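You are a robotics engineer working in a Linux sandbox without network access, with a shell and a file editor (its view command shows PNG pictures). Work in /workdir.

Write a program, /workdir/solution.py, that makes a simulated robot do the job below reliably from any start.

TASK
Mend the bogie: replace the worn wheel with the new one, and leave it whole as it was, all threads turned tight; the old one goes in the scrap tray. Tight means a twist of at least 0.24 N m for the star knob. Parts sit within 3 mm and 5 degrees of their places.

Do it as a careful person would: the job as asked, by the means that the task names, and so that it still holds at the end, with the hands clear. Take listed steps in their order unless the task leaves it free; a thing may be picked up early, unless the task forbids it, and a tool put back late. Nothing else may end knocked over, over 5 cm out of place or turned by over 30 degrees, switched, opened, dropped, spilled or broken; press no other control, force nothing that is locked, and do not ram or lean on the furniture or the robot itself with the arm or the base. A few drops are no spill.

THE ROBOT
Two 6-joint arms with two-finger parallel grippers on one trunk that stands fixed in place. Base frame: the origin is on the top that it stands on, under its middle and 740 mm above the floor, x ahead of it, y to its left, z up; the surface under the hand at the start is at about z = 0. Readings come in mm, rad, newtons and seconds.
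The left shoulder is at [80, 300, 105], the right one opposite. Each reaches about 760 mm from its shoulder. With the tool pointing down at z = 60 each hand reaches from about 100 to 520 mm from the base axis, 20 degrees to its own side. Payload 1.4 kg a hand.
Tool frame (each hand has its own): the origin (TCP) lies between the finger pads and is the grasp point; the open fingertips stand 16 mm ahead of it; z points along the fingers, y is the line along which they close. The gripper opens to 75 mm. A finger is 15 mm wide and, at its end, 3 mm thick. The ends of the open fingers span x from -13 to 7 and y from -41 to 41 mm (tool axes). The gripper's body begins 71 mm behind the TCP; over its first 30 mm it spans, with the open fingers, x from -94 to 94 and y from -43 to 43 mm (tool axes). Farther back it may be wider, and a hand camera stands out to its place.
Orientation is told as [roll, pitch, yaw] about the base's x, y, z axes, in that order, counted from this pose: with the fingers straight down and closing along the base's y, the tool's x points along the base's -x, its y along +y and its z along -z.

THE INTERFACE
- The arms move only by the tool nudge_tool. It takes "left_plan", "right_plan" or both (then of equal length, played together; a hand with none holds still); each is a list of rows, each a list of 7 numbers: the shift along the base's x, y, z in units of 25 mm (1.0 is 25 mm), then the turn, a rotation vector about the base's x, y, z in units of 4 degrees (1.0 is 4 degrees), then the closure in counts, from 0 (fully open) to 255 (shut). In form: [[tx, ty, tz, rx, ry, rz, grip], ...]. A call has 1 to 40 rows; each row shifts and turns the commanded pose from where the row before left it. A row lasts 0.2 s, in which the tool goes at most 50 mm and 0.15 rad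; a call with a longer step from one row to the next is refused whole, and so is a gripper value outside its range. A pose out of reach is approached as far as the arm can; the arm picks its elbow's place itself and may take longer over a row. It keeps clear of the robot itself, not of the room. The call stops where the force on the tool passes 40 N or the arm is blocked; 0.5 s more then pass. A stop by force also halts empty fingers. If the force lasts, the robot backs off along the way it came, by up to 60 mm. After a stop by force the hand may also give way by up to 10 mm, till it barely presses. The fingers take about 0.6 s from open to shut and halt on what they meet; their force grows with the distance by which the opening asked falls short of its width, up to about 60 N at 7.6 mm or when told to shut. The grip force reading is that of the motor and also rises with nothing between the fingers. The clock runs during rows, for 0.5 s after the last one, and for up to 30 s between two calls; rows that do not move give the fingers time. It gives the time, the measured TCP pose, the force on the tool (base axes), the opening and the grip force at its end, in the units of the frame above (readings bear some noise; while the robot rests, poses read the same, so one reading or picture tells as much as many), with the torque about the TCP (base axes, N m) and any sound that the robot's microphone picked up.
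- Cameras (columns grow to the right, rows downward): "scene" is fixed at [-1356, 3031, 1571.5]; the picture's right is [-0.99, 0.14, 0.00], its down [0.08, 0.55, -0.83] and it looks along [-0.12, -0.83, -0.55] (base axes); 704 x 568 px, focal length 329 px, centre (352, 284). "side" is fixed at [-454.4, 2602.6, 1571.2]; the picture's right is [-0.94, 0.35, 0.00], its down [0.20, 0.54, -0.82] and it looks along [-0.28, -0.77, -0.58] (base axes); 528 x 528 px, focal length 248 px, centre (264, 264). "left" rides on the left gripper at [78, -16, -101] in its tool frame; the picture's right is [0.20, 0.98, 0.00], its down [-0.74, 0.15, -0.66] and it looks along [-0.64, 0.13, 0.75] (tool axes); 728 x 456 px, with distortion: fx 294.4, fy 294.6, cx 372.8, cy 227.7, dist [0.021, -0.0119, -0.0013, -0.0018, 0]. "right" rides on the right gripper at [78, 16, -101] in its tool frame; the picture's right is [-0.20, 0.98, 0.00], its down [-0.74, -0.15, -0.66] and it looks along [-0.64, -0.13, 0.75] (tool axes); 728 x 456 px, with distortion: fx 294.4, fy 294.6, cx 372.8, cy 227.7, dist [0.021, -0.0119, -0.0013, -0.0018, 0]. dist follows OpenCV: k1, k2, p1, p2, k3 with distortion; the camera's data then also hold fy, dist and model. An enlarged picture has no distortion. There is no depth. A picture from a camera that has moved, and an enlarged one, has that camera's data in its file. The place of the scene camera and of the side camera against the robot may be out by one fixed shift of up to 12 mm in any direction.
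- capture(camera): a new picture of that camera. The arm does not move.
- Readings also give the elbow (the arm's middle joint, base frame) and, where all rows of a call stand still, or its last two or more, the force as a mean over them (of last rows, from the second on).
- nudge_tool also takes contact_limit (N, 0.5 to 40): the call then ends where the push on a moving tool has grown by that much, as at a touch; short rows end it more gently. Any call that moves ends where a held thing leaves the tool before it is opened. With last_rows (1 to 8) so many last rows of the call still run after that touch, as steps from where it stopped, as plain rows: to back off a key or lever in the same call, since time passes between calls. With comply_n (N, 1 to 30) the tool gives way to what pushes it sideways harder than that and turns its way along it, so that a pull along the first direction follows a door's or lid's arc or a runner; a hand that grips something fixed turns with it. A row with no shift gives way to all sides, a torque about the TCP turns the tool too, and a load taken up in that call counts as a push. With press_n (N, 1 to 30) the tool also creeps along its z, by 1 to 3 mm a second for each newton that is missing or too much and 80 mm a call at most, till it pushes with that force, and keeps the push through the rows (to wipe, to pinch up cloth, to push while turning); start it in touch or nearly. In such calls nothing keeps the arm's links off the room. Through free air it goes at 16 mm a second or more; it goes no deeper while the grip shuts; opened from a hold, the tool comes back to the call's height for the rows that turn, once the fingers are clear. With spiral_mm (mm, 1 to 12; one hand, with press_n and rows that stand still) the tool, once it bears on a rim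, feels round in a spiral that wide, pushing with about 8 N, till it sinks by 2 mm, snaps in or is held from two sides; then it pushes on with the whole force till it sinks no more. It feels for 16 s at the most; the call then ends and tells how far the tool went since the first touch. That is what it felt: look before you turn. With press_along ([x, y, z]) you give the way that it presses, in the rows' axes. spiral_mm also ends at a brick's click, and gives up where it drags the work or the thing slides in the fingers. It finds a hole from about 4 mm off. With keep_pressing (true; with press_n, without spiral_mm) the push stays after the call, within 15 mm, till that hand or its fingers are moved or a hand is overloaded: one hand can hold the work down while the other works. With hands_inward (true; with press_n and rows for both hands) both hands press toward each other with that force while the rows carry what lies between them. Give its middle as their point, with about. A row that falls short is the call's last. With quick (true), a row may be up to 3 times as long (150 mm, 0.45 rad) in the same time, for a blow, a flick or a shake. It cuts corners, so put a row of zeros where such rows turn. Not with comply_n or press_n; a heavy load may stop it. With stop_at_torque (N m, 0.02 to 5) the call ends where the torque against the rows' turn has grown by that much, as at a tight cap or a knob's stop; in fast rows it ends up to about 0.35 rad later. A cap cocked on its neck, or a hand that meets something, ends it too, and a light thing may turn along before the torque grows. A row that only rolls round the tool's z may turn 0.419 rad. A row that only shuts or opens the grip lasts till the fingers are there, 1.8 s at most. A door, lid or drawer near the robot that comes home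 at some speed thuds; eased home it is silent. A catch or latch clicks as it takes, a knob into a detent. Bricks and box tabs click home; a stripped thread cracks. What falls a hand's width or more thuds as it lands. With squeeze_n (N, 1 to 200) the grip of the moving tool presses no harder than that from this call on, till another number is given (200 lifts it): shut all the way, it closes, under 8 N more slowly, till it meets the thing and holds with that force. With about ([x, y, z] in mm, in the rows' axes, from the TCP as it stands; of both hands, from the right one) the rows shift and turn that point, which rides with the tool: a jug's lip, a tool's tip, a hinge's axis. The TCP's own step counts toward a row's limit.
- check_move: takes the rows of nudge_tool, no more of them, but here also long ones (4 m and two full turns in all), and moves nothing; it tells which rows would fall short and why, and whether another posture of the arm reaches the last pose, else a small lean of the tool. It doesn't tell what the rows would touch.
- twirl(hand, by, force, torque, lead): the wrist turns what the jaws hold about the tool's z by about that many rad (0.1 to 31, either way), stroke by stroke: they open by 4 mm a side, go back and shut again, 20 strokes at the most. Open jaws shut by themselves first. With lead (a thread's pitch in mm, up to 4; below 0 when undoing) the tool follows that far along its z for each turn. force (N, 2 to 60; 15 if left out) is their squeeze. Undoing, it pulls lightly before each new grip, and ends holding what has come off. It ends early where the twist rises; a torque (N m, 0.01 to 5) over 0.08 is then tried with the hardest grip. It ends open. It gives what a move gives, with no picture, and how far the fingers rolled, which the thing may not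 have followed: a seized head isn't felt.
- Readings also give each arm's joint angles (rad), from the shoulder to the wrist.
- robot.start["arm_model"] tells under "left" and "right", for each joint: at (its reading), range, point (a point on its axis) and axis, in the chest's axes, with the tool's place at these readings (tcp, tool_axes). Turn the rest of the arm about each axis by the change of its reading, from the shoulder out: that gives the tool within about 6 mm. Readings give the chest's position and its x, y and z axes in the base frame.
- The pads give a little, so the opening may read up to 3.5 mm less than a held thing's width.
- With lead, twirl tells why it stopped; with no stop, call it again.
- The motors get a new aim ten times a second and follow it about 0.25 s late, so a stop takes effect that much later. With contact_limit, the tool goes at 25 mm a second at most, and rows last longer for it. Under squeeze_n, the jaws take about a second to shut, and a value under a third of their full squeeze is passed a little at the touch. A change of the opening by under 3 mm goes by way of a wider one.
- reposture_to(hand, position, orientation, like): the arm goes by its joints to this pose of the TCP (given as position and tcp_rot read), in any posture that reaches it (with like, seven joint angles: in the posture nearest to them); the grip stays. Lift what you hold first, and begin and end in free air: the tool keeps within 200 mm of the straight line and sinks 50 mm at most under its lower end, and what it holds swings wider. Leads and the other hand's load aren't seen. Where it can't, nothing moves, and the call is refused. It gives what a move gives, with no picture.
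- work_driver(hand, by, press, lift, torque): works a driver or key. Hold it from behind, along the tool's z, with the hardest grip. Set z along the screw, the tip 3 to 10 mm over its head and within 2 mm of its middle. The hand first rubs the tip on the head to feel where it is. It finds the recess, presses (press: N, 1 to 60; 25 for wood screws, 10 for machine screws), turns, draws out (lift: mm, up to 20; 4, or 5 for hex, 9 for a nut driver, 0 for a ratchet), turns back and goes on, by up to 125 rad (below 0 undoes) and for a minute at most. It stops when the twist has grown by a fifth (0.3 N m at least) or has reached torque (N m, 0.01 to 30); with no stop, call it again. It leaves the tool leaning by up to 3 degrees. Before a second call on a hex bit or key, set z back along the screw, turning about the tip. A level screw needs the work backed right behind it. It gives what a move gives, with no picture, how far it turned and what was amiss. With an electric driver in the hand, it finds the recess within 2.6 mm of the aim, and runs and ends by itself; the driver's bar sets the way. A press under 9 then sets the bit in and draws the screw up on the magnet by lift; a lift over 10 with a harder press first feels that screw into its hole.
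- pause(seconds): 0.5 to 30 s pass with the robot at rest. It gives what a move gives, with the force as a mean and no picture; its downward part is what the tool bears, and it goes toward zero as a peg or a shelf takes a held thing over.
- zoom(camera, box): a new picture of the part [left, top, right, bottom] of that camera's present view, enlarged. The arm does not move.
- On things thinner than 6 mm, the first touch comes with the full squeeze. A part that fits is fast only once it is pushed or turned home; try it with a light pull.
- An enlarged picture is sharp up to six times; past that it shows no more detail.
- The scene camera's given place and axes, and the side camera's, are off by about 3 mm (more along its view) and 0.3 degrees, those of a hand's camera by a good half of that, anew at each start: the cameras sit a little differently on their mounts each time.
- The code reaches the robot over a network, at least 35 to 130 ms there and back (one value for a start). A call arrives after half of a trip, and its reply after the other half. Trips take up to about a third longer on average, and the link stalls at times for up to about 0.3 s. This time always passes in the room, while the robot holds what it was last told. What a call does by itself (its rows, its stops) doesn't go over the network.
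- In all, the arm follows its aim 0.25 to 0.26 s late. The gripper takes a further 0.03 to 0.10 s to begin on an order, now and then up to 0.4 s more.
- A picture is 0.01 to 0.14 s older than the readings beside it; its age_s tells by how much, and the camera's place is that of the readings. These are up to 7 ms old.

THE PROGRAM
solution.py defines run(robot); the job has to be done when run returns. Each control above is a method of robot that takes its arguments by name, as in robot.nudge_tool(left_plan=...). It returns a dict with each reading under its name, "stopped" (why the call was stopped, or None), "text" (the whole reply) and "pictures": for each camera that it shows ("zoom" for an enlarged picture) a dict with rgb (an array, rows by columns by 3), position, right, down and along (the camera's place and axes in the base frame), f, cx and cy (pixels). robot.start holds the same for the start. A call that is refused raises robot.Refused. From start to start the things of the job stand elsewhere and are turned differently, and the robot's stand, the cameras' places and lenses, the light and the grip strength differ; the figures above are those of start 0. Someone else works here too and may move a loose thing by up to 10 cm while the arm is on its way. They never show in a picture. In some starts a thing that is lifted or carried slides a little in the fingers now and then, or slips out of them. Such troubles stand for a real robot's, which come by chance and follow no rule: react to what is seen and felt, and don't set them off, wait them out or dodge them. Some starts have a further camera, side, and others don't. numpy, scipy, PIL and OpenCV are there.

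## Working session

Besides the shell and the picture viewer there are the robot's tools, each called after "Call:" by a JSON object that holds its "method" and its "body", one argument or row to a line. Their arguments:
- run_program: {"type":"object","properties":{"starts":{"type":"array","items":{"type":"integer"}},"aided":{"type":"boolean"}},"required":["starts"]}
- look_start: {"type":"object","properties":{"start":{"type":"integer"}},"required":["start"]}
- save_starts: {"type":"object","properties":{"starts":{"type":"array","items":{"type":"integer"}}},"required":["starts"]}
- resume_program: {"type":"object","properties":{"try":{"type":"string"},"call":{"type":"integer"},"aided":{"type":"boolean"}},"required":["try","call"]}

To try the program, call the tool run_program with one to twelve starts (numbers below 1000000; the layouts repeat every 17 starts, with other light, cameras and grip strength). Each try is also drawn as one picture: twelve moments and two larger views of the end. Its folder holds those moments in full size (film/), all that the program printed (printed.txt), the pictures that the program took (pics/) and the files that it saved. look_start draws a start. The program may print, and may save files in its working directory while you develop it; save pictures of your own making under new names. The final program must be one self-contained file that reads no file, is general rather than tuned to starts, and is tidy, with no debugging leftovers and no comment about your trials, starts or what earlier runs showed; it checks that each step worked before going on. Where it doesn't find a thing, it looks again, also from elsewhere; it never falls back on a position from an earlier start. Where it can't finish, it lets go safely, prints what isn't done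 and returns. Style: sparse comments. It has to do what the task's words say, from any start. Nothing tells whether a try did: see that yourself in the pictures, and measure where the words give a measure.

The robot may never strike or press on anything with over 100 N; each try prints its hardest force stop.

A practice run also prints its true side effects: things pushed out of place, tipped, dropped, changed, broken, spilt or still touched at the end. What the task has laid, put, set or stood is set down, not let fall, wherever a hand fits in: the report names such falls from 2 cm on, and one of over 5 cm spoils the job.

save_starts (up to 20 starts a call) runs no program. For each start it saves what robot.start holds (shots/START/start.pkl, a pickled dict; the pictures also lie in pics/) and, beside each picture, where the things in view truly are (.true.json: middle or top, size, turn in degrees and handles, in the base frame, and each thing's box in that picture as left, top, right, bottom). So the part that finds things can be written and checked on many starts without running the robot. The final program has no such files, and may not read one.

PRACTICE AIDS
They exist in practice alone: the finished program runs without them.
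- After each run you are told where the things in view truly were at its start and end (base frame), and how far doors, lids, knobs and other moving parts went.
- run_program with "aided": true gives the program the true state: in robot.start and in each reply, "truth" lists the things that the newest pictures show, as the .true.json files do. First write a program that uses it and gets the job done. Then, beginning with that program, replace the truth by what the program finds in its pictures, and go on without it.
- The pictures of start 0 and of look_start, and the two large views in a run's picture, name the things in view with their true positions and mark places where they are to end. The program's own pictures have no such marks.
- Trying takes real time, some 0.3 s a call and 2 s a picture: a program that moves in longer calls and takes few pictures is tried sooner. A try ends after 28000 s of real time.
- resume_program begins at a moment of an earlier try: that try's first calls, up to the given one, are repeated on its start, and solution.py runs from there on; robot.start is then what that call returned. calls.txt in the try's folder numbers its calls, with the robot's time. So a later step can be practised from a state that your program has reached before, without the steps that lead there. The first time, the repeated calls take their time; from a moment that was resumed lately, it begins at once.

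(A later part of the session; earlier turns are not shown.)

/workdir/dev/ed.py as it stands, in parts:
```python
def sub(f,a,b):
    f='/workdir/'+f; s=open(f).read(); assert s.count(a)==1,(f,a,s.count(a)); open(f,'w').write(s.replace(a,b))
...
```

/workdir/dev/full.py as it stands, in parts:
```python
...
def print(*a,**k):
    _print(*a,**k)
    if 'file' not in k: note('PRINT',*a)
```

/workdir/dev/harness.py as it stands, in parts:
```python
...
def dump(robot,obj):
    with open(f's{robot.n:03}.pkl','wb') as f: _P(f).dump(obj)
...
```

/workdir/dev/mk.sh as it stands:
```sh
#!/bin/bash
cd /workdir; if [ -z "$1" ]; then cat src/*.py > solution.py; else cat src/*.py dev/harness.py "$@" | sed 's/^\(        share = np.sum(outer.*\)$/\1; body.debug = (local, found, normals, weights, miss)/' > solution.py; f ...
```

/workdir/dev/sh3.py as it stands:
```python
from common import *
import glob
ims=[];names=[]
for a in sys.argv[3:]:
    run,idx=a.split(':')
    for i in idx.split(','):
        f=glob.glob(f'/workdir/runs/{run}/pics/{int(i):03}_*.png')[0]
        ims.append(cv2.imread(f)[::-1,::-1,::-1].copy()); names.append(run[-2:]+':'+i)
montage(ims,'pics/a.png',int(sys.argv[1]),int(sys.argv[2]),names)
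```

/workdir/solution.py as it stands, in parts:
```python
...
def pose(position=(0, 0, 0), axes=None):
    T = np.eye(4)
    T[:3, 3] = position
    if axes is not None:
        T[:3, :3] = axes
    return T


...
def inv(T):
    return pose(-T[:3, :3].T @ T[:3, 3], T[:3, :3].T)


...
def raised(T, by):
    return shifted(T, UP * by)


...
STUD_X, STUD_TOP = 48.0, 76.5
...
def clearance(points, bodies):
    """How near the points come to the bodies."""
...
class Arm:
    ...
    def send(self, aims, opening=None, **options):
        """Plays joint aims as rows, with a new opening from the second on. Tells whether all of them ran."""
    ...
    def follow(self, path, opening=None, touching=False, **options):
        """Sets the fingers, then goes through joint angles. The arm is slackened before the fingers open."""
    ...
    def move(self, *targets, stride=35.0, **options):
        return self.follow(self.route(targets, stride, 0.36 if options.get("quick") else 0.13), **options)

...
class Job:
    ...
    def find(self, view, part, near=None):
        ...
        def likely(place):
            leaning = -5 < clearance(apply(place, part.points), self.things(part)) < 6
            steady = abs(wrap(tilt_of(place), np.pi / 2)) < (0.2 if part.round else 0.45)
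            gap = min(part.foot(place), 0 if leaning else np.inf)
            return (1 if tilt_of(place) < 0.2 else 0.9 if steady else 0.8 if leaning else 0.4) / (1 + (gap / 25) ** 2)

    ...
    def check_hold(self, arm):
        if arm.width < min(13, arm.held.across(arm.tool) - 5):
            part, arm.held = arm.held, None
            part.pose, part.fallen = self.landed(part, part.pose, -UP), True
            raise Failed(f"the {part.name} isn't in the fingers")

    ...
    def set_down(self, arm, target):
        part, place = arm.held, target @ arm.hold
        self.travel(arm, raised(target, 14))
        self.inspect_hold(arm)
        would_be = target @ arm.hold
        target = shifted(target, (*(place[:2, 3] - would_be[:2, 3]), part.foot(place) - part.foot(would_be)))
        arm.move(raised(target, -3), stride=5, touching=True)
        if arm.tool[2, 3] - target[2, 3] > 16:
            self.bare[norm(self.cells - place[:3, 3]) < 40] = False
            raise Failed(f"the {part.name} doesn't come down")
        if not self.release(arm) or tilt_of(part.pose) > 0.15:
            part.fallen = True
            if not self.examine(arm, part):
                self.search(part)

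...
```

View /workdir/pics/a.png

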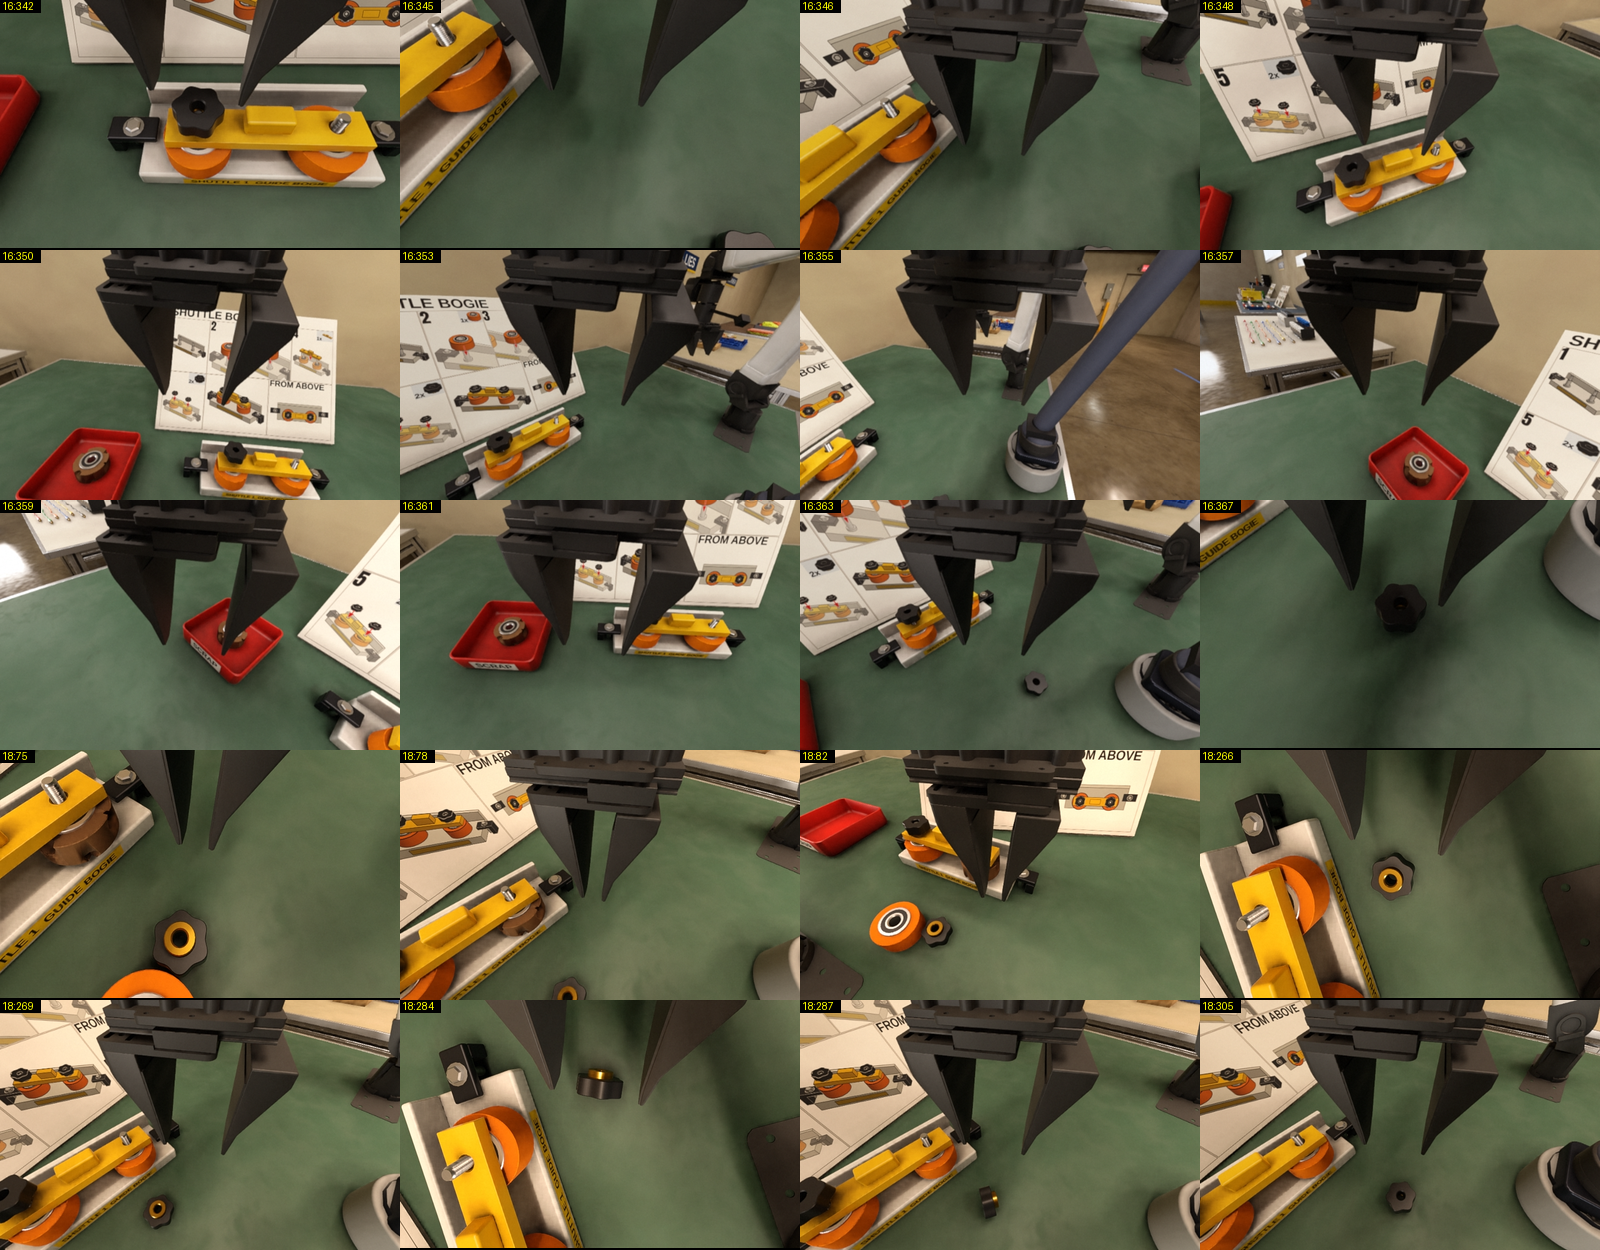

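```bash
cd /workdir; for d in runs/042_start* runs/043_start*; do echo -n "${d#runs/}: "; ls $d/pics 2>/dev/null| grep png | grep -v zoom | sed 's/.png//; s/_left/L/; s/_right/R/' | awk '$0+0>31' | tr '\n' ' '; echo " zooms $(ls $d/pics 2>/dev/null| grep -c zoom.png)"; done; OMP_NUM_THREADS=1 python3 dev/sh3.py 3 520 043_start3018:68,72,75
```

```text
042_start3000: 132L 146R 148R 150R 170L  zooms 55
042_start3001: 137L  zooms 53
042_start3002: 139L 142L 194R 196R 198R  zooms 59
042_start3003: 136L 139L  zooms 50
042_start3004: 131L 144R 146R 149R 198L  zooms 54
042_start3005: 032L 035L 037L 040L 042L 156L 194L 196L 199L 201L 203L 205L  zooms 50
042_start3006: 130L 133L  zooms 50
042_start3007: 131L 182L 184L 187L 189L 192L  zooms 52
042_start3009: 133L 143L 145L 155R 158R 160R  zooms 55
042_start3010: 138L 141L  zooms 48
042_start3011: 033L 035L 159L  zooms 50
043_start3012: 134L 148R 150R 152R 165L 168L 170L 172L 176L  zooms 53
043_start3013: 133L  zooms 48
043_start3014: 140L 143L  zooms 48
043_start3015: 132L 145R 147R 150R  zooms 52
043_start3016: 115L 119L 164L 177R 180R 182R 346L 348L 350L 353L 355L 357L 359L 361L 363L  zooms 69
043_start3017: 133L 147R 149R 151R  zooms 56
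043_start3018: 078L 082L 150L 269L 287L 305L  zooms 62
043_start3019: 141L 144L 186R 188R 191R  zooms 53
043_start3020: 130L  zooms 48
043_start3021: 115L 119L 129L 131L 133L 136L 138L 140L 142L 145L 147L 149L 151L 154L 160R 163R 165R 166R 168R 172R 185L 302L  zooms 59
043_start3022: 032L 035L 037L 040L 155L 165L 189R 191R 193R  zooms 61
043_start3025: 132L 135L  zooms 49
```

View /workdir/pics/a.png

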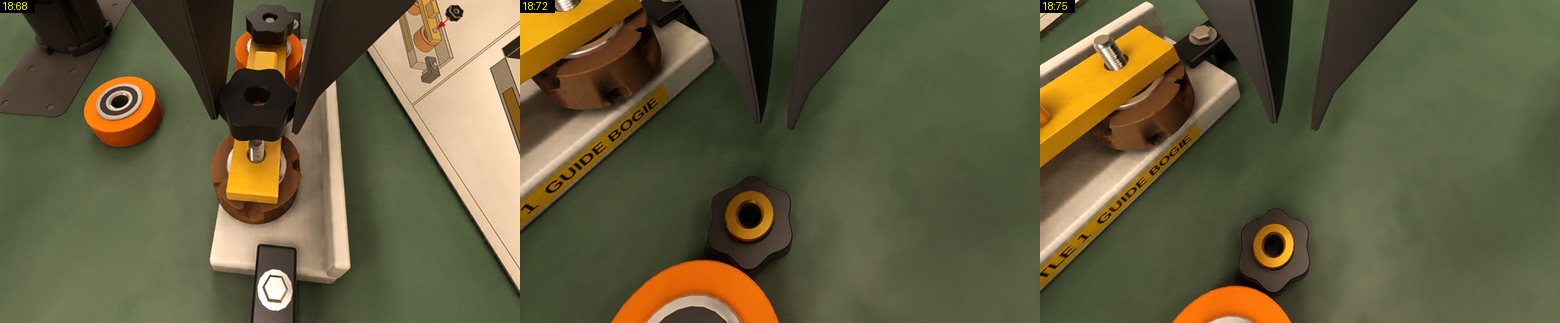

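```bash
cd /workdir; cat dev/drop.py dev/full.py dev/harness.py dev/ed.py
```

```text
# drop things on purpose during carries, to practise the recovery
_rng=np.random.default_rng(int(os.getcwd().split('start')[-1])); _DROPS=set(_rng.choice(9,2,replace=False)); _cnt=[0]
_travel=Job.travel
def _tr(s,arm,target):
    if arm.held and norm(between(arm.tool,target)[:2])>40:
        _cnt[0]+=1
        if _cnt[0]-1 in _DROPS:
            path=arm.route(s.way(arm,target)); k=int(_rng.uniform(0.1,0.95)*len(path))
            orig=arm.robot
            class X:
                def nudge_tool(_,**kw):
                    key=arm.side+'_plan'; rows=[list(r) for r in kw[key]]
                    if len(rows)<40: rows[-1][6]=rows[-2][6]=round(255*(1-(arm.width+8)/75))
                    return orig.nudge_tool(**{**kw,key:rows})
            tilt=0
            path=path[:k+1]
            if tilt:
                q=arm.posture(arm.leaned(raised(arm.truly(path[-1])[0],10+30*tilt*(arm.held is s.guard)),tilt))
                if q is not None: path+=[path[-1]+(q-path[-1])*u for u in np.linspace(0.1,1,10)]
            if len(path)>4: arm.follow(path[:-3]); path=path[-3:]
            arm.robot=X(); arm.follow(path+[path[-1]]*(len(path)<2)); arm.robot=orig
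            arm.follow([arm.q],opening=0,touching=True)
            print('DROPPED',arm.held.name,R.n,arm.held.pose[:3,3].round(),round(tilt,2))
            dump(R,(s,CUR['step']))
            s.check_hold(arm)
    return _travel(s,arm,target)
Job.travel=_tr

RESUME=None
_track=track; _best=best_fit; R=None; CUR={}
def track(view,body,others,spread,reaches=(16,8,4,2.5)):
    sh=_track(view,body,others,spread,reaches); body.share=sh
    if CUR.get('n')!=R.n: CUR.update(n=R.n,b=[])
    CUR['b'].append(body); overlay(view,CUR['b'],f'o{R.n:03}.jpg'); return sh
def note(*a):
    with open('trace.txt','a') as f: print(R.n,*a,file=f)
def best_fit(*a):
    b,sc=_best(*a); CUR['score']=(round(float(sc),2),round(float(getattr(b,'share',0)),2),len(a[1])); return b,sc
def pz(T): return f'{T[:3,3].round(1)} yaw {np.degrees(yaw_of(T)):.1f} tilt {np.degrees(tilt_of(T)):.1f}' if T is not None else None
def wrapm(cls,name,after):
    f=getattr(cls,name)
    def g(s,*a,**k):
        pre=(R.n,a[0].tool if a and isinstance(a[0],Arm) else None); r=f(s,*a,**k); after(s,r,pre,*a,**k); return r
    setattr(cls,name,g)
def near(p): return [t[1:] for t in truth(R,p.name.split()[-1]) if p.pose is None or norm(t[1][:2]-p.xy)<45]
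wrapm(Job,'look',lambda s,r,pre,arm,box=None: note('look',arm.side[0],r.anchored,round(getattr(CUR['b'][-1],'share',0),2),(between(pre[1],arm.tool)*DEG).round(1)))
wrapm(Job,'confirm',lambda s,r,pre,arm,p,*a: note('  confirm',p.name,r,CUR['score'],pz(p.pose),near(p)))
wrapm(Job,'find',lambda s,r,pre,v,p,*a: note('  find',p.name,r,CUR['score'],pz(p.pose),near(p),round(time.process_time())))
wrapm(Job,'turn',lambda s,r,pre,k,*a,**kw: note('turn',r,R.last['clock'],'over',round(k.over_seat(),2),'spin',round(s.spin(k),2),(between(s.on_knob(k,s.spin(k)),s.arm.tool)*DEG).round(1),s.arm.force,s.arm.torque[2],s.arm.width,near(k)))
wrapm(Arm,'settle',lambda s,r,pre,T,*a,**k: R.n>pre[0] and note('  settle',r,R.n-pre[0],(between(T,s.tool)*DEG).round(1)))
def _fl(s,r,pre,path,opening=None,touching=False,**k):
    if path and not touching:
        with open('lag.txt','a') as f: _print(R.n,s.side[0],'miss',((s.q-path[-1])*1000).round(),'aim',((s.aim-s.q)*1000).round(),between(s.truly(path[-1])[0],s.tool)[:3].round(1),k,file=f)
wrapm(Arm,'follow',_fl)
wrapm(Job,'reach_down',lambda s,r,pre,*a,**k: R.n>pre[0]+2 and note('  reach_down',R.n-pre[0]))
wrapm(Job,'line_up',lambda s,r,pre,p,rim,tol: note('  line_up',R.n-pre[0],(between(rim,p.pose)*DEG).round(1)))
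wrapm(Job,'ease_over',lambda s,r,pre,p,rim,tol: note('  eased',R.n-pre[0],(between(rim,p.pose)*DEG).round(1),s.arm.force))
def run(robot):
    pickle.dump({k:v for k,v in robot.start.items() if k!='pictures'},open('begin.pkl','wb'))
    global R
    R=robot=Rec(robot); t0=time.time(); job=None
    try:
        if RESUME: job,first=load(robot,*RESUME)
        else:
            job=Job(robot); job.survey(); note('flaws',job.arm.flaws*np.r_[[1000]*12,1,1,1]); first=0
        for i,(step,part,words) in enumerate(job.steps()):
            if i<first: continue
            CUR['step']=i; dump(robot,(job,i)); note('STEP',words); job.attempt(step,part)
        print('done')
    except Failed as e: print('FAILED',e,robot.n)
    finally:
        robot.save(); print('real',round(time.time()-t0),'cpu',round(time.process_time()))
    job.leave()
_print=print
def print(*a,**k):
    _print(*a,**k)
    if 'file' not in k: note('PRINT',*a)

# ---- dev harness
import pickle, time, os, sys
np.set_printoptions(precision=2,suppress=True,linewidth=190)
DEG=np.array([1,1,1,57.3,57.3,57.3])
STD=('stops so far','clock','left_','right_','chest','left joints','right joints')
class Rec:
    def __init__(s,robot): s._r=robot; s.start=robot.start; s.Refused=robot.Refused; s.log=[]; s.n=0; s.verbose=False
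    def __getattr__(s,name):
        if name.startswith('__'): raise AttributeError(name)
        def f(**kw):
            t0=time.time(); r=getattr(s._r,name)(**kw); s.n+=1; r['real']=time.time()-t0
            r2=dict(r); r2['pictures']={k:{**v,'rgb':cv2.imencode('.png',v['rgb'])[1]} for k,v in r['pictures'].items()}
            s.log.append((s.n,name,kw,r2)); s.last=r
            ex=[l for l in r['text'].split('\n') if l and not l.startswith(STD)]
            if name not in('capture','zoom','check_move') and (ex or r['stopped']) and 'every row is' not in r['text'] and 'torque grew' not in r['text']: print(f'  [{s.n}]',' | '.join(ex).replace('; the commanded pose is now the measured one','').replace('hand out of reach, approached as far as the arm can','')[:200])
            return r
        return f
    def save(s): pickle.dump(s.log,open('log.pkl','wb'))
def brief(a): return f'tool {a.tool[:3,3]} tilt {np.degrees(unrot(a.tool[:3,:3]@FINGERS_DOWN))} F {a.force} w {a.width} lag {((a.aim-a.q)*1000).round()}'
def truth(robot,*names):
    return [(t['name'],t['centre'],t['yaw'],t['tilt']) for t in robot.last.get('truth',[]) if 'centre' in t and any(n in t['name'] for n in names)]
def overlay(v,bodies,name):
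    im=v.rgb.clip(0,255).astype('u1')
    for b in bodies:
        if not hasattr(b,'debug'): continue
        local,found,normals,w,miss=b.debug[:5]
        for p,m,ww in zip(found-normals*miss[:,None],miss,w):
            q=tuple(int(x) for x in np.clip(p*16,-1e6,1e6))
            cv2.circle(im,q,12,(0,0,255) if ww<.1 else (0,255,255) if abs(m)<1.2 else (255,0,255),-1,cv2.LINE_AA,4)
    cv2.imwrite(name,im[::-1,::-1,::-1])

class _P(pickle.Pickler):
    def persistent_id(s,o):
        if isinstance(o,Rec): return 'robot'
        if (isinstance(o,type) or callable(o) and hasattr(o,'__code__')) and globals().get(getattr(o,'__name__',''))is o and o.__module__==__name__: return o.__name__
class _U(pickle.Unpickler):
    def persistent_load(s,n): return s.robot if n=='robot' else globals()[n]
def dump(robot,obj):
    with open(f's{robot.n:03}.pkl','wb') as f: _P(f).dump(obj)
def load(robot,run,n):
    u=_U(open(f'/workdir/runs/{run}/s{n:03}.pkl','rb')); u.robot=robot; robot.n=n; return u.load()
Arm.force=property(lambda a: np.array(next((r[3][a.side+'_ft_force'] for r in a.robot.log[::-1] if a.side+'_ft_force' in r[3]),[0,0,0])))
def sub(f,a,b):
    f='/workdir/'+f; s=open(f).read(); assert s.count(a)==1,(f,a,s.count(a)); open(f,'w').write(s.replace(a,b))
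A,V,S,D,J='src/a_base.py','src/b_vision.py','src/c_shapes.py','src/d_arm.py','src/e_job.py'
def meth(f,name,new):
    import re
    f='/workdir/'+f; s=open(f).read(); m=list(re.finditer(r'^( *)def '+name+r'\(',s,re.M)); assert len(m)==1,(name,len(m)); m=m[0]
    e=re.compile(r'\n+ {0,%d}\S'%len(m.group(1))).search(s,m.end()); end=e.start() if e else len(s)-1
    if not new: open(f,'w').write(s[:m.start()].rstrip('\n')+s[end:]); return
    open(f,'w').write(s[:m.start()]+new.strip('\n')+s[end:])
```

```bash
cd /workdir; python3 - <<'E'
import sys; sys.path.insert(0,'dev'); sys.dont_write_bytecode=True
from ed import *
sub(J,"leaning = -5 < clearance(","leaning = -7 < clearance(")
sub(J,"""        arm.move(raised(target, -3), stride=5, touching=True)
        if arm.tool""","""        arm.move(raised(target, -3), stride=5, touching=True)
        self.check_hold(arm)
        if arm.tool""")
E
cat > dev/drop2.py <<'E'

# drop things on purpose on and over the studs, to practise the recovery
_seed=int(os.getcwd().split('start')[-1]); _rng=np.random.default_rng(_seed)
_DROPS={_seed%4, 4+_seed%5, 10+int(_rng.integers(5))}; _cnt=[0]
def _due():
    _cnt[0]+=1; return _cnt[0]-1 in _DROPS
def _drop(s,arm,why):
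    arm.send([arm.aim]*2,opening=arm.width+10); arm.follow([arm.q],opening=0,touching=True)
    print('DROPPED',why,arm.held.name,R.n,(arm.held.pose[:3,3]-arm.held.seat[:3,3]).round(1))
    dump(R,(s,CUR['step'])); s.check_hold(arm)
_lift=Job.lift; _sq=Job.check_squareness; _seen=set()
def _l(s,arm,part):
    if CUR['step']<4 and part.name not in _seen:
        _seen.add(part.name)
        if _due():
            arm.held,arm.hold=part,inv(arm.tool)@part.pose
            arm.move(raised(arm.tool,_rng.uniform(0.3,1)*max(5,STUD_TOP+12-part.pose[2,3])),stride=8,touching=True); _drop(s,arm,'lift')
    return _lift(s,arm,part)
def _s(s,arm):
    if _due(): _drop(s,arm,'hover')
    return _sq(s,arm)
Job.lift=_l; Job.check_squareness=_s
E
dev/mk.sh dev/full.py dev/drop2.py; cp solution.py /tmp/sol_044.py
```

```text
(no output)
```

Call:
{"method": "run_program", "body": {
  "starts": [200,201,202,204,205,206,207,208,209,211,215,219],
  "aided": true
}}

```text
start 200: the program ran to its end; ended at 749 s after 305 calls; force stops 0; side effects: none; picture: runs/044_start200/film.png
truly, at the start (base frame, mm): leaflet middle [494.0, 202.0, 133.0], turned -83.0 degrees; scrap tray middle [209.0, 430.0, 18.0], turned -90.0 degrees
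truly, at the end (base frame, mm): wheel middle [209.0, 198.0, 38.0], turned -90.0 degrees; wheel middle [209.0, 102.0, 38.0], turned -116.0 degrees; wheel guard middle [209.0, 150.0, 65.0], turned -90.0 degrees; star knob middle [209.0, 198.0, 70.0], turned -31.0 degrees; star knob middle [209.0, 102.0, 70.0], turned 51.0 degrees; worn wheel middle [204.0, 434.0, 17.0], turned -36.0 degrees; scrap tray top [208.0, 431.0, 4.0], turned -90.0 degrees; scrap tray middle [208.0, 431.0, 18.0], turned -90.0 degrees; leaflet middle [494.0, 202.0, 133.0], turned -83.0 degrees
DROPPED lift right knob 62 [ 0.4  1.4 24.2]
Trying again: the right knob isn't in the fingers.
  [71] stopped in row 10 (left hand): the held thing left the tool
Trying again: the fingers have lost the right knob.
DROPPED hover new wheel 159 [-0.9  1.6 70.9]
Trying again: the new wheel isn't in the fingers.
DROPPED hover right knob 231 [ 0.3 -0.3 18.7]
Trying again: the right knob isn't in the fingers.
done
real 1151 cpu 86

start 201: the program ran to its end; ended at 685 s after 284 calls; force stops 0; side effects: none; picture: runs/044_start201/film.png
truly, at the start (base frame, mm): wheel middle [309.0, 298.0, 38.0], turned -90.0 degrees; wheel guard middle [309.0, 250.0, 65.0], turned -90.0 degrees; star knob middle [309.0, 298.0, 70.0], turned -90.0 degrees; leaflet middle [577.0, 147.0, 133.0], turned -74.0 degrees; scrap tray middle [309.0, 530.0, 18.0], turned -90.0 degrees
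truly, at the end (base frame, mm): wheel middle [309.0, 298.0, 38.0], turned -90.0 degrees; wheel middle [309.0, 202.0, 38.0], turned -120.0 degrees; wheel guard middle [309.0, 250.0, 65.0], turned -90.0 degrees; star knob middle [309.0, 298.0, 70.0], turned -78.0 degrees; star knob middle [309.0, 202.0, 70.0], turned -78.0 degrees; worn wheel middle [308.0, 530.0, 17.0], turned -30.0 degrees; scrap tray middle [309.0, 530.0, 18.0], turned -90.0 degrees
DROPPED lift left knob 72 [-0.1  1.2 26.2]
Trying again: the left knob isn't in the fingers.
DROPPED hover new wheel 124 [-1.4 -0.9 55.1]
Trying again: the new wheel isn't in the fingers.
DROPPED hover right knob 204 [ 1.7 -0.1 16.9]
done
real 1109 cpu 84

start 202: the program ran to its end; ended at 697 s after 275 calls; force stops 0; side effects: none; picture: runs/044_start202/film.png
truly, at the start (base frame, mm): scrap tray top [309.0, 480.0, 4.0], turned -90.0 degrees; leaflet middle [570.0, 230.0, 133.0], turned -101.0 degrees; scrap tray middle [309.0, 480.0, 18.0], turned -90.0 degrees
truly, at the end (base frame, mm): wheel middle [309.0, 248.0, 38.0], turned -90.0 degrees; wheel middle [309.0, 152.0, 38.0], turned -112.0 degrees; wheel guard middle [309.0, 200.0, 65.0], turned -90.0 degrees; star knob middle [309.0, 248.0, 70.0], turned -58.0 degrees; star knob middle [309.0, 152.0, 70.0], turned -139.0 degrees; worn wheel middle [308.0, 484.0, 17.0], turned -27.0 degrees; scrap tray top [309.0, 480.0, 4.0], turned -90.0 degrees; scrap tray middle [309.0, 480.0, 18.0], turned -90.0 degrees; leaflet middle [570.0, 230.0, 133.0], turned -101.0 degrees
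DROPPED lift guard 85 [-0.4  0.  21.7]
Trying again: the guard isn't in the fingers.
DROPPED hover new wheel 142 [ 0.9 -1.7 30.4]
Trying again: the new wheel isn't in the fingers.
DROPPED hover left knob 180 [ 0.7 -0.2 19.1]
Trying again: the left knob isn't in the fingers.
done
real 1130 cpu 98

start 204: the program ran to its end; ended at 646 s after 142 calls; force stops 0; side effects: shuttle knob on the floor; picture: runs/044_start204/film.png
truly, at the start (base frame, mm): leaflet middle [536.0, 202.0, 133.0], turned -93.0 degrees; scrap tray middle [259.0, 480.0, 18.0], turned -90.0 degrees
truly, at the end (base frame, mm): wheel middle [259.0, 248.0, 38.0], turned -90.0 degrees; wheel middle [358.0, 46.0, 13.0], turned 29.0 degrees; wheel guard middle [259.0, 200.0, 65.0], turned -90.0 degrees; star knob middle [259.0, 248.0, 70.0], turned -90.0 degrees; worn wheel middle [259.0, 152.0, 38.0], turned -90.0 degrees; scrap tray middle [259.0, 480.0, 18.0], turned -90.0 degrees; leaflet middle [536.0, 202.0, 133.0], turned -93.0 degrees
DROPPED lift right knob 58 [ 0.6  0.  28.3]
Trying again: the right knob isn't in the fingers.
  [61] heard: thud, thud, thud, thud
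FAILED the right knob isn't to be found 141
real 1165 cpu 348

start 205: the program ran to its end; ended at 745 s after 295 calls; force stops 0; side effects: none; picture: runs/044_start205/film.png
truly, at the start (base frame, mm): leaflet middle [497.0, 206.0, 133.0], turned -106.0 degrees; scrap tray middle [259.0, 530.0, 18.0], turned -90.0 degrees
truly, at the end (base frame, mm): wheel middle [259.0, 298.0, 38.0], turned -90.0 degrees; wheel middle [259.0, 202.0, 38.0], turned -149.0 degrees; wheel guard middle [259.0, 250.0, 65.0], turned -90.0 degrees; star knob middle [259.0, 298.0, 70.0], turned -110.0 degrees; star knob middle [259.0, 202.0, 70.0], turned -83.0 degrees; worn wheel middle [262.0, 529.0, 17.0], turned -14.0 degrees; scrap tray middle [259.0, 530.0, 18.0], turned -90.0 degrees; leaflet middle [497.0, 206.0, 133.0], turned -106.0 degrees
DROPPED lift left knob 77 [ 0.5  1.3 23.1]
Trying again: the left knob isn't in the fingers.
  [86] stopped in row 11 (left hand): the held thing left the tool
Trying again: the fingers have lost the left knob.
  [92] stopped in row 10 (left hand): the held thing left the tool
Trying again: the fingers have lost the left knob.
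DROPPED hover new wheel 152 [-1.8  0.2 69.5]
Trying again: the new wheel isn't in the fingers.
done
real 1204 cpu 89

start 206: the program ran to its end; ended at 828 s after 337 calls; force stops 0; side effects: none; picture: runs/044_start206/film.png
truly, at the start (base frame, mm): wheel middle [448.0, 91.0, 38.0], turned 180.0 degrees; wheel guard middle [400.0, 91.0, 65.0], turned -180.0 degrees; star knob middle [448.0, 91.0, 70.0], turned -180.0 degrees; worn wheel middle [352.0, 91.0, 38.0], turned 180.0 degrees; leaflet middle [427.0, -123.0, 133.0], turned -171.0 degrees; scrap tray middle [680.0, 91.0, 18.0], turned -180.0 degrees
truly, at the end (base frame, mm): wheel middle [448.0, 91.0, 38.0], turned 180.0 degrees; wheel middle [352.0, 91.0, 38.0], turned 60.0 degrees; wheel guard middle [400.0, 91.0, 65.0], turned 179.0 degrees; star knob middle [448.0, 91.0, 70.0], turned -82.0 degrees; star knob middle [352.0, 91.0, 70.0], turned 162.0 degrees; worn wheel middle [670.0, 88.0, 17.0], turned -163.0 degrees; leaflet middle [427.0, -123.0, 133.0], turned -171.0 degrees
DROPPED lift guard 111 [-0.1  0.  20.4]
Trying again: the guard isn't in the fingers.
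DROPPED hover new wheel 171 [ 0.1 -1.5 55. ]
Trying again: the new wheel isn't in the fingers.
done
real 1240 cpu 92

start 207: the program ran to its end; ended at 1023 s after 300 calls; force stops 0; side effects: none; picture: runs/044_start207/film.png
truly, at the start (base frame, mm): scrap tray top [309.0, 430.0, 4.0], turned -90.0 degrees; scrap tray middle [309.0, 430.0, 18.0], turned -90.0 degrees; leaflet middle [579.0, 105.0, 133.0], turned -83.0 degrees
truly, at the end (base frame, mm): wheel middle [309.0, 198.0, 38.0], turned -90.0 degrees; wheel middle [309.0, 102.0, 38.0], turned 23.0 degrees; wheel guard middle [309.0, 151.0, 65.0], turned -90.0 degrees; star knob middle [331.0, 139.0, 37.0], turned 76.0 degrees; star knob middle [232.0, 74.0, 9.0], turned -46.0 degrees; scrap tray top [309.0, 430.0, 4.0], turned -90.0 degrees; scrap tray middle [309.0, 430.0, 18.0], turned -90.0 degrees
DROPPED lift worn wheel 103 [ 0.4  0.1 42.3]
Trying again: the worn wheel isn't in the fingers.
DROPPED hover new wheel 188 [ 2.2 -1.4 28.8]
Trying again: the new wheel isn't in the fingers.
DROPPED hover left knob 227 [ 2.8 -0.8 17.6]
Trying again: the left knob isn't in the fingers.
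FAILED the left knob isn't to be found 299
real 1578 cpu 457

start 208: the program ran to its end; ended at 516 s after 196 calls; force stops 0; side effects: none; picture: runs/044_start208/film.png
truly, at the start (base frame, mm): wheel middle [430.0, 199.0, 13.0], turned 34.0 degrees; scrap tray top [309.0, 430.0, 4.0], turned -90.0 degrees; scrap tray middle [309.0, 430.0, 18.0], turned -90.0 degrees; leaflet middle [638.0, 241.0, 133.0], turned -83.0 degrees
truly, at the end (base frame, mm): wheel middle [309.0, 198.0, 38.0], turned -90.0 degrees; wheel middle [309.0, 102.0, 38.0], turned 25.0 degrees; wheel guard middle [336.0, 143.0, 33.0], turned -90.0 degrees; star knob middle [232.0, 72.0, 9.0], turned -180.0 degrees; scrap tray middle [309.0, 430.0, 18.0], turned -90.0 degrees
DROPPED lift right knob 43 [ 1.7  0.4 26.7]
Trying again: the right knob isn't in the fingers.
  [52] stopped in row 11 (left hand): the held thing left the tool
Trying again: the fingers have lost the right knob.
DROPPED hover guard 162 [ 1.2  1.3 45.9]
Trying again: the guard isn't in the fingers.
Trying again: the left hand can't get to where the guard is or has to go.
Trying again: the left hand can't get to where the guard is or has to go.
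Trying again: the left hand can't get to where the guard is or has to go.
Trying again: the left hand can't get to where the guard is or has to go.
Trying again: the left hand can't get to where the guard is or has to go.
Trying again: the left hand can't get to where the guard is or has to go.
Trying again: the left hand can't get to where the guard is or has to go.
FAILED the left hand can't get to where the guard is or has to go 195
real 884 cpu 146

start 209: the program ran to its end; ended at 851 s after 359 calls; force stops 0; side effects: none; picture: runs/044_start209/film.png
truly, at the start (base frame, mm): wheel middle [259.0, 198.0, 38.0], turned -90.0 degrees; wheel middle [95.0, 67.0, 13.0], turned -2.0 degrees; scrap tray middle [259.0, 430.0, 18.0], turned -90.0 degrees; leaflet middle [577.0, 137.0, 133.0], turned -91.0 degrees
truly, at the end (base frame, mm): wheel middle [259.0, 198.0, 38.0], turned -90.0 degrees; wheel middle [259.0, 102.0, 38.0], turned -15.0 degrees; wheel guard middle [259.0, 150.0, 65.0], turned -90.0 degrees; star knob middle [259.0, 198.0, 70.0], turned -119.0 degrees; star knob middle [259.0, 102.0, 70.0], turned -76.0 degrees; worn wheel middle [257.0, 432.0, 17.0], turned -27.0 degrees; scrap tray top [259.0, 430.0, 4.0], turned -90.0 degrees; scrap tray middle [259.0, 430.0, 18.0], turned -90.0 degrees; leaflet middle [577.0, 137.0, 133.0], turned -91.0 degrees
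DROPPED lift left knob 79 [ 0.4  2.1 24.5]
Trying again: the left knob isn't in the fingers.
DROPPED hover guard 180 [ 1.6  0.4 28.7]
Trying again: the guard isn't in the fingers.
done
real 1364 cpu 186

start 211: the program ran to its end; ended at 772 s after 306 calls; force stops 0; side effects: none; picture: runs/044_start211/film.png
truly, at the start (base frame, mm): wheel middle [323.0, -197.0, 13.0], turned -62.0 degrees; scrap tray top [309.0, 430.0, 4.0], turned -90.0 degrees; leaflet middle [514.0, 141.0, 133.0], turned -90.0 degrees; scrap tray middle [309.0, 430.0, 18.0], turned -90.0 degrees
truly, at the end (base frame, mm): wheel middle [309.0, 198.0, 38.0], turned -90.0 degrees; wheel middle [309.0, 102.0, 38.0], turned 63.0 degrees; wheel guard middle [308.0, 150.0, 65.0], turned -90.0 degrees; star knob middle [309.0, 198.0, 70.0], turned -101.0 degrees; star knob middle [309.0, 102.0, 70.0], turned 177.0 degrees; worn wheel middle [312.0, 431.0, 17.0], turned -42.0 degrees; scrap tray middle [309.0, 430.0, 18.0], turned -90.0 degrees; leaflet middle [514.0, 141.0, 133.0], turned -90.0 degrees
DROPPED lift worn wheel 99 [ 0.   0.5 36.1]
Trying again: the worn wheel isn't in the fingers.
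DROPPED hover new wheel 159 [ 1.  -1.9 55.2]
Trying again: the new wheel isn't in the fingers.
DROPPED hover right knob 225 [ 0.5  0.8 34.9]
Trying again: the right knob isn't in the fingers.
done
real 1240 cpu 99

start 215: the program ran to its end; ended at 765 s after 331 calls; force stops 0; side effects: none; picture: runs/044_start215/film.png
truly, at the start (base frame, mm): wheel middle [309.0, 298.0, 38.0], turned -90.0 degrees; wheel middle [156.0, 158.0, 13.0], turned 118.0 degrees; wheel guard middle [309.0, 250.0, 65.0], turned -90.0 degrees; star knob middle [309.0, 298.0, 70.0], turned -90.0 degrees; leaflet middle [570.0, 316.0, 133.0], turned -103.0 degrees; scrap tray middle [309.0, 530.0, 18.0], turned -90.0 degrees
truly, at the end (base frame, mm): wheel middle [309.0, 298.0, 38.0], turned -90.0 degrees; wheel middle [309.0, 202.0, 38.0], turned -129.0 degrees; wheel guard middle [309.0, 250.0, 65.0], turned -90.0 degrees; star knob middle [309.0, 298.0, 70.0], turned -10.0 degrees; star knob middle [309.0, 202.0, 70.0], turned -52.0 degrees; worn wheel middle [308.0, 530.0, 17.0], turned -24.0 degrees; scrap tray top [309.0, 530.0, 4.0], turned -90.0 degrees; scrap tray middle [309.0, 530.0, 18.0], turned -90.0 degrees; leaflet middle [570.0, 316.0, 133.0], turned -103.0 degrees
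DROPPED lift worn wheel 101 [-0.9  0.1 22. ]
Trying again: the worn wheel isn't in the fingers.
DROPPED hover new wheel 137 [-0.7  0.6 71.7]
Trying again: the new wheel isn't in the fingers.
  [152] stopped in row 14 (left hand): the held thing left the tool
Trying again: the guard isn't in the fingers.
done
real 1166 cpu 104

start 219: the program ran to its end; ended at 681 s after 272 calls; force stops 0; side effects: none; picture: runs/044_start219/film.png
truly, at the start (base frame, mm): wheel middle [309.0, 248.0, 38.0], turned -90.0 degrees; scrap tray top [309.0, 480.0, 4.0], turned -90.0 degrees; leaflet middle [570.0, 230.0, 133.0], turned -101.0 degrees; scrap tray middle [309.0, 480.0, 18.0], turned -90.0 degrees
truly, at the end (base frame, mm): wheel middle [309.0, 248.0, 38.0], turned -90.0 degrees; wheel middle [309.0, 152.0, 38.0], turned -119.0 degrees; wheel guard middle [309.0, 200.0, 65.0], turned -90.0 degrees; star knob middle [309.0, 248.0, 70.0], turned -62.0 degrees; star knob middle [309.0, 152.0, 70.0], turned -143.0 degrees; worn wheel middle [306.0, 482.0, 17.0], turned -27.0 degrees; scrap tray top [309.0, 480.0, 4.0], turned -90.0 degrees; scrap tray middle [309.0, 480.0, 18.0], turned -90.0 degrees; leaflet middle [570.0, 230.0, 133.0], turned -101.0 degrees
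DROPPED lift worn wheel 99 [ 1.1 -1.3 31.9]
Trying again: the worn wheel isn't in the fingers.
DROPPED hover guard 159 [ 1.1  0.4 27.7]
DROPPED hover left knob 184 [ 1.   0.1 17.4]
Trying again: the left knob isn't in the fingers.
done
real 1079 cpu 91
```

```bash
cd /workdir; cp /tmp/sol_042.py solution.py; cat dev/lg.py; export OMP_NUM_THREADS=1; python3 dev/lg.py 044_start205 80 99 | cut -c1-260; python3 dev/lg.py 044_start205 86 86 r | cut -c1-200; grep -n "turn\|confirm\|PRINT" runs/044_start205/trace.txt | awk -F: '{print $2":"$3}' | awk '$1>66 && $1<100' | cut -c1-250
```

```text
from common import *
run=sys.argv[1]; a,b=int(sys.argv[2]),int(sys.argv[3]); rows=len(sys.argv)>4
for n,name,kw,r in log(run):
    if a<=n<=b:
        h='right' if 'right_plan' in kw else 'left'
        pl=kw.get(h+'_plan')
        if h+'_position' not in r: print(n,name); continue
        print(n,name,len(pl) if pl else '',{k:v for k,v in kw.items() if 'plan' not in k},r['clock'],r[h+'_position'],np.array(r[h+'_joint angles'])[[0,1,3,4,5,6]].round(3).tolist(),r[h+'_ft_force'],r[h+'_ft_torque'][2],r[h+'_width'],r['stopped'] or '')
        if rows and pl: print(np.array(pl)*[25,25,25,4,4,4,1])
80 check_move
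81 nudge_tool 13 {'quick': True} 258.6 [286.8, 298.9, 152.8] [-0.019, -0.005, 1.721, 1.422, 1.546, 0.031] [-3.1, -0.1, -2.4] 0.04 48.1 
82 capture
83 nudge_tool 9 {'quick': True} 265.8 [258.1, 297.1, 118.5] [-0.019, -0.117, 1.962, 1.295, 1.541, 0.04] [4.7, 1.3, 1.5] -0.05 48.1 
84 zoom
85 nudge_tool 14 {'quick': True} 270.0 [258.9, 299.3, 92.6] [0.188, -0.375, 2.253, 1.241, 1.543, -1.916] [-0.3, -1.0, 1.1] 0.01 49.9 
86 nudge_tool 17 {'quick': True} 273.3 [234.7, 303.0, 97.1] [-0.017, -0.122, 2.068, 1.276, 1.559, -0.049] [-0.3, 0.6, 0.2] 0.0 0.0 stopped in row 11 (left hand): the held thing left the tool; the commanded pose is now the measured one
87 nudge_tool 5 {} 275.1 [237.4, 306.2, 113.1] [-0.016, -0.122, 2.004, 1.335, 1.566, -0.096] [0.0, 0.6, -1.8] 0.03 47.6 
88 capture
89 nudge_tool 8 {'quick': True} 279.8 [258.5, 295.0, 120.1] [0.021, -0.127, 1.962, 1.292, 1.548, -0.07] [-0.4, 0.4, -2.4] -0.03 47.6 
90 zoom
91 nudge_tool 14 {'quick': True} 284.0 [257.7, 299.9, 90.1] [0.182, -0.372, 2.258, 1.239, 1.538, -1.927] [1.7, -0.5, 1.7] 0.03 50.8 
92 nudge_tool 17 {'quick': True} 286.8 [233.3, 302.5, 95.7] [0.007, -0.124, 2.075, 1.276, 1.553, -0.152] [-0.1, 0.0, 1.2] 0.02 0.0 stopped in row 10 (left hand): the held thing left the tool; the commanded pose is now the measured one
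93 nudge_tool 5 {} 288.8 [237.3, 305.2, 112.9] [0.019, -0.126, 2.007, 1.339, 1.555, -0.257] [-0.2, 1.3, -3.0] 0.02 47.8 
94 capture
95 nudge_tool 8 {'quick': True} 293.2 [258.6, 294.8, 119.7] [0.061, -0.133, 1.969, 1.29, 1.552, -0.234] [1.5, 0.4, -0.6] 0.0 47.8 
96 zoom
97 nudge_tool 13 {'quick': True} 297.2 [258.4, 302.1, 91.5] [0.171, -0.387, 2.265, 1.232, 1.539, -1.941] [1.0, -1.8, 2.2] 0.04 50.8 
98 nudge_tool 17 {'quick': True} 301.4 [264.8, 298.5, 107.6] [-0.232, -0.337, 2.18, 1.292, 1.532, 1.852] [0.5, 1.4, -1.9] -0.04 32.2 
99 nudge_tool 3 {} 302.9 [265.3, 299.4, 121.5] [-0.237, -0.328, 2.119, 1.349, 1.531, 1.847] [-2.8, -1.9, -2.1] 0.06 32.2 
86 nudge_tool 17 {'quick': True} 273.3 [234.7, 303.0, 97.1] [-0.017, -0.122, 2.068, 1.276, 1.559, -0.049] [-0.3, 0.6, 0.2] 0.0 0.0 stopped in row 11 (left hand): the held thing left the tool; the comm
[[  0.     0.     0.     0.     0.     0.    84.  ]
 [  0.     0.     0.     0.     0.     0.   255.  ]
 [  6.78  -8.14   6.17  -1.83  -0.3   19.08 255.  ]
 [ -0.45   3.03  -0.65  -0.63   0.93  19.49 255.  ]
 [ -0.15  -0.48  -0.39  -0.62   0.87  18.5  255.  ]
 [  0.23  -0.37  -0.13  -0.62   0.81  18.5  255.  ]
 [  0.56  -0.22   0.11  -0.63   0.76  18.5  255.  ]
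 [  0.84  -0.03   0.34  -0.66   0.71  18.5  255.  ]
 [  1.04   0.21   0.55  -0.69   0.67  18.5  255.  ]
 [-12.74  -0.9   -2.59  -0.61   2.37  18.51 255.  ]
 [ -3.68  -0.76   1.23  -0.28   1.87  18.52 255.  ]
 [  1.29   0.07   0.28  -0.01   0.72  18.51 255.  ]
 [  1.12   0.41   0.13  -0.03   0.75  18.51 255.  ]
 [  0.82   0.69  -0.05  -0.05   0.79  18.51 255.  ]
 [  0.31  -2.48  -0.24  -0.05   0.85  17.52 255.  ]
 [  9.26   2.    18.38   0.46  -2.11   0.   255.  ]
 [ -0.1   -0.02   2.75  -0.     0.     0.   255.  ]]
68 turn True 215.8 over 5.82 spin 2.03 [-0.6  0.6  1.9 -0.2  0.6 -0. ] [ -1.   -2.8 -12.5] -0.04 32.8 [([259.0, 298.0, 76.0], 148.0, 0)]:
70 turn True 224.7 over 6.65 spin 2.03 [ 0.2 -1.2  1.8 -0.7  0.3  0. ] [  0.   -3.3 -13.4] -0.05 32.8 [([259.0, 298.0, 77.0], 29.0, 0)]:
72 turn True 233.7 over 7.49 spin 2.04 [ 0.3 -1.7  1.3 -0.9  0.4  0. ] [ -1.2  -1.4 -13.7] -0.07 32.8 [([259.0, 298.0, 78.0], -90.0, 0)]:
74 turn True 242.8 over 7.5 spin 2.05 [ 2.  -1.1 13.5 -0.9 -0.7 -0. ] [-0.1  1.7 -2.4] -0.05 32.8 [([260.0, 299.0, 90.0], 151.0, 2)]:
77 PRINT DROPPED lift left knob 77 [ 0.5  1.3 23.1]:
77 PRINT Trying again: the left knob isn't in the fingers.
84   confirm left knob True (0.73, 0.87, 3) [259.8 295.   69.5] yaw -147.6 tilt 1.1 [([259.0, 298.0, 78.0], 150.0, 0)]:
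86 PRINT   [86] stopped in row 11 (left hand): the held thing left the tool
86 PRINT Trying again: the fingers have lost the left knob.
90   confirm left knob True (0.8, 0.95, 3) [259.8 295.   69.3] yaw -145.9 tilt 0.4 [([259.0, 298.0, 78.0], 153.0, 0)]:
92 PRINT   [92] stopped in row 10 (left hand): the held thing left the tool
92 PRINT Trying again: the fingers have lost the left knob.
96   confirm left knob True (0.72, 0.91, 3) [259.7 295.1  69.5] yaw -163.0 tilt 0.4 [([259.0, 298.0, 78.0], 135.0, 0)]:
98 turn True 301.4 over 7.5 spin 2.04 [ 1.4  0.7 14.2 -0.7  0.2  0. ] [ 0.5  1.4 -1.9] -0.04 32.2 [([260.0, 300.0, 92.0], 15.0, 1)]:
```

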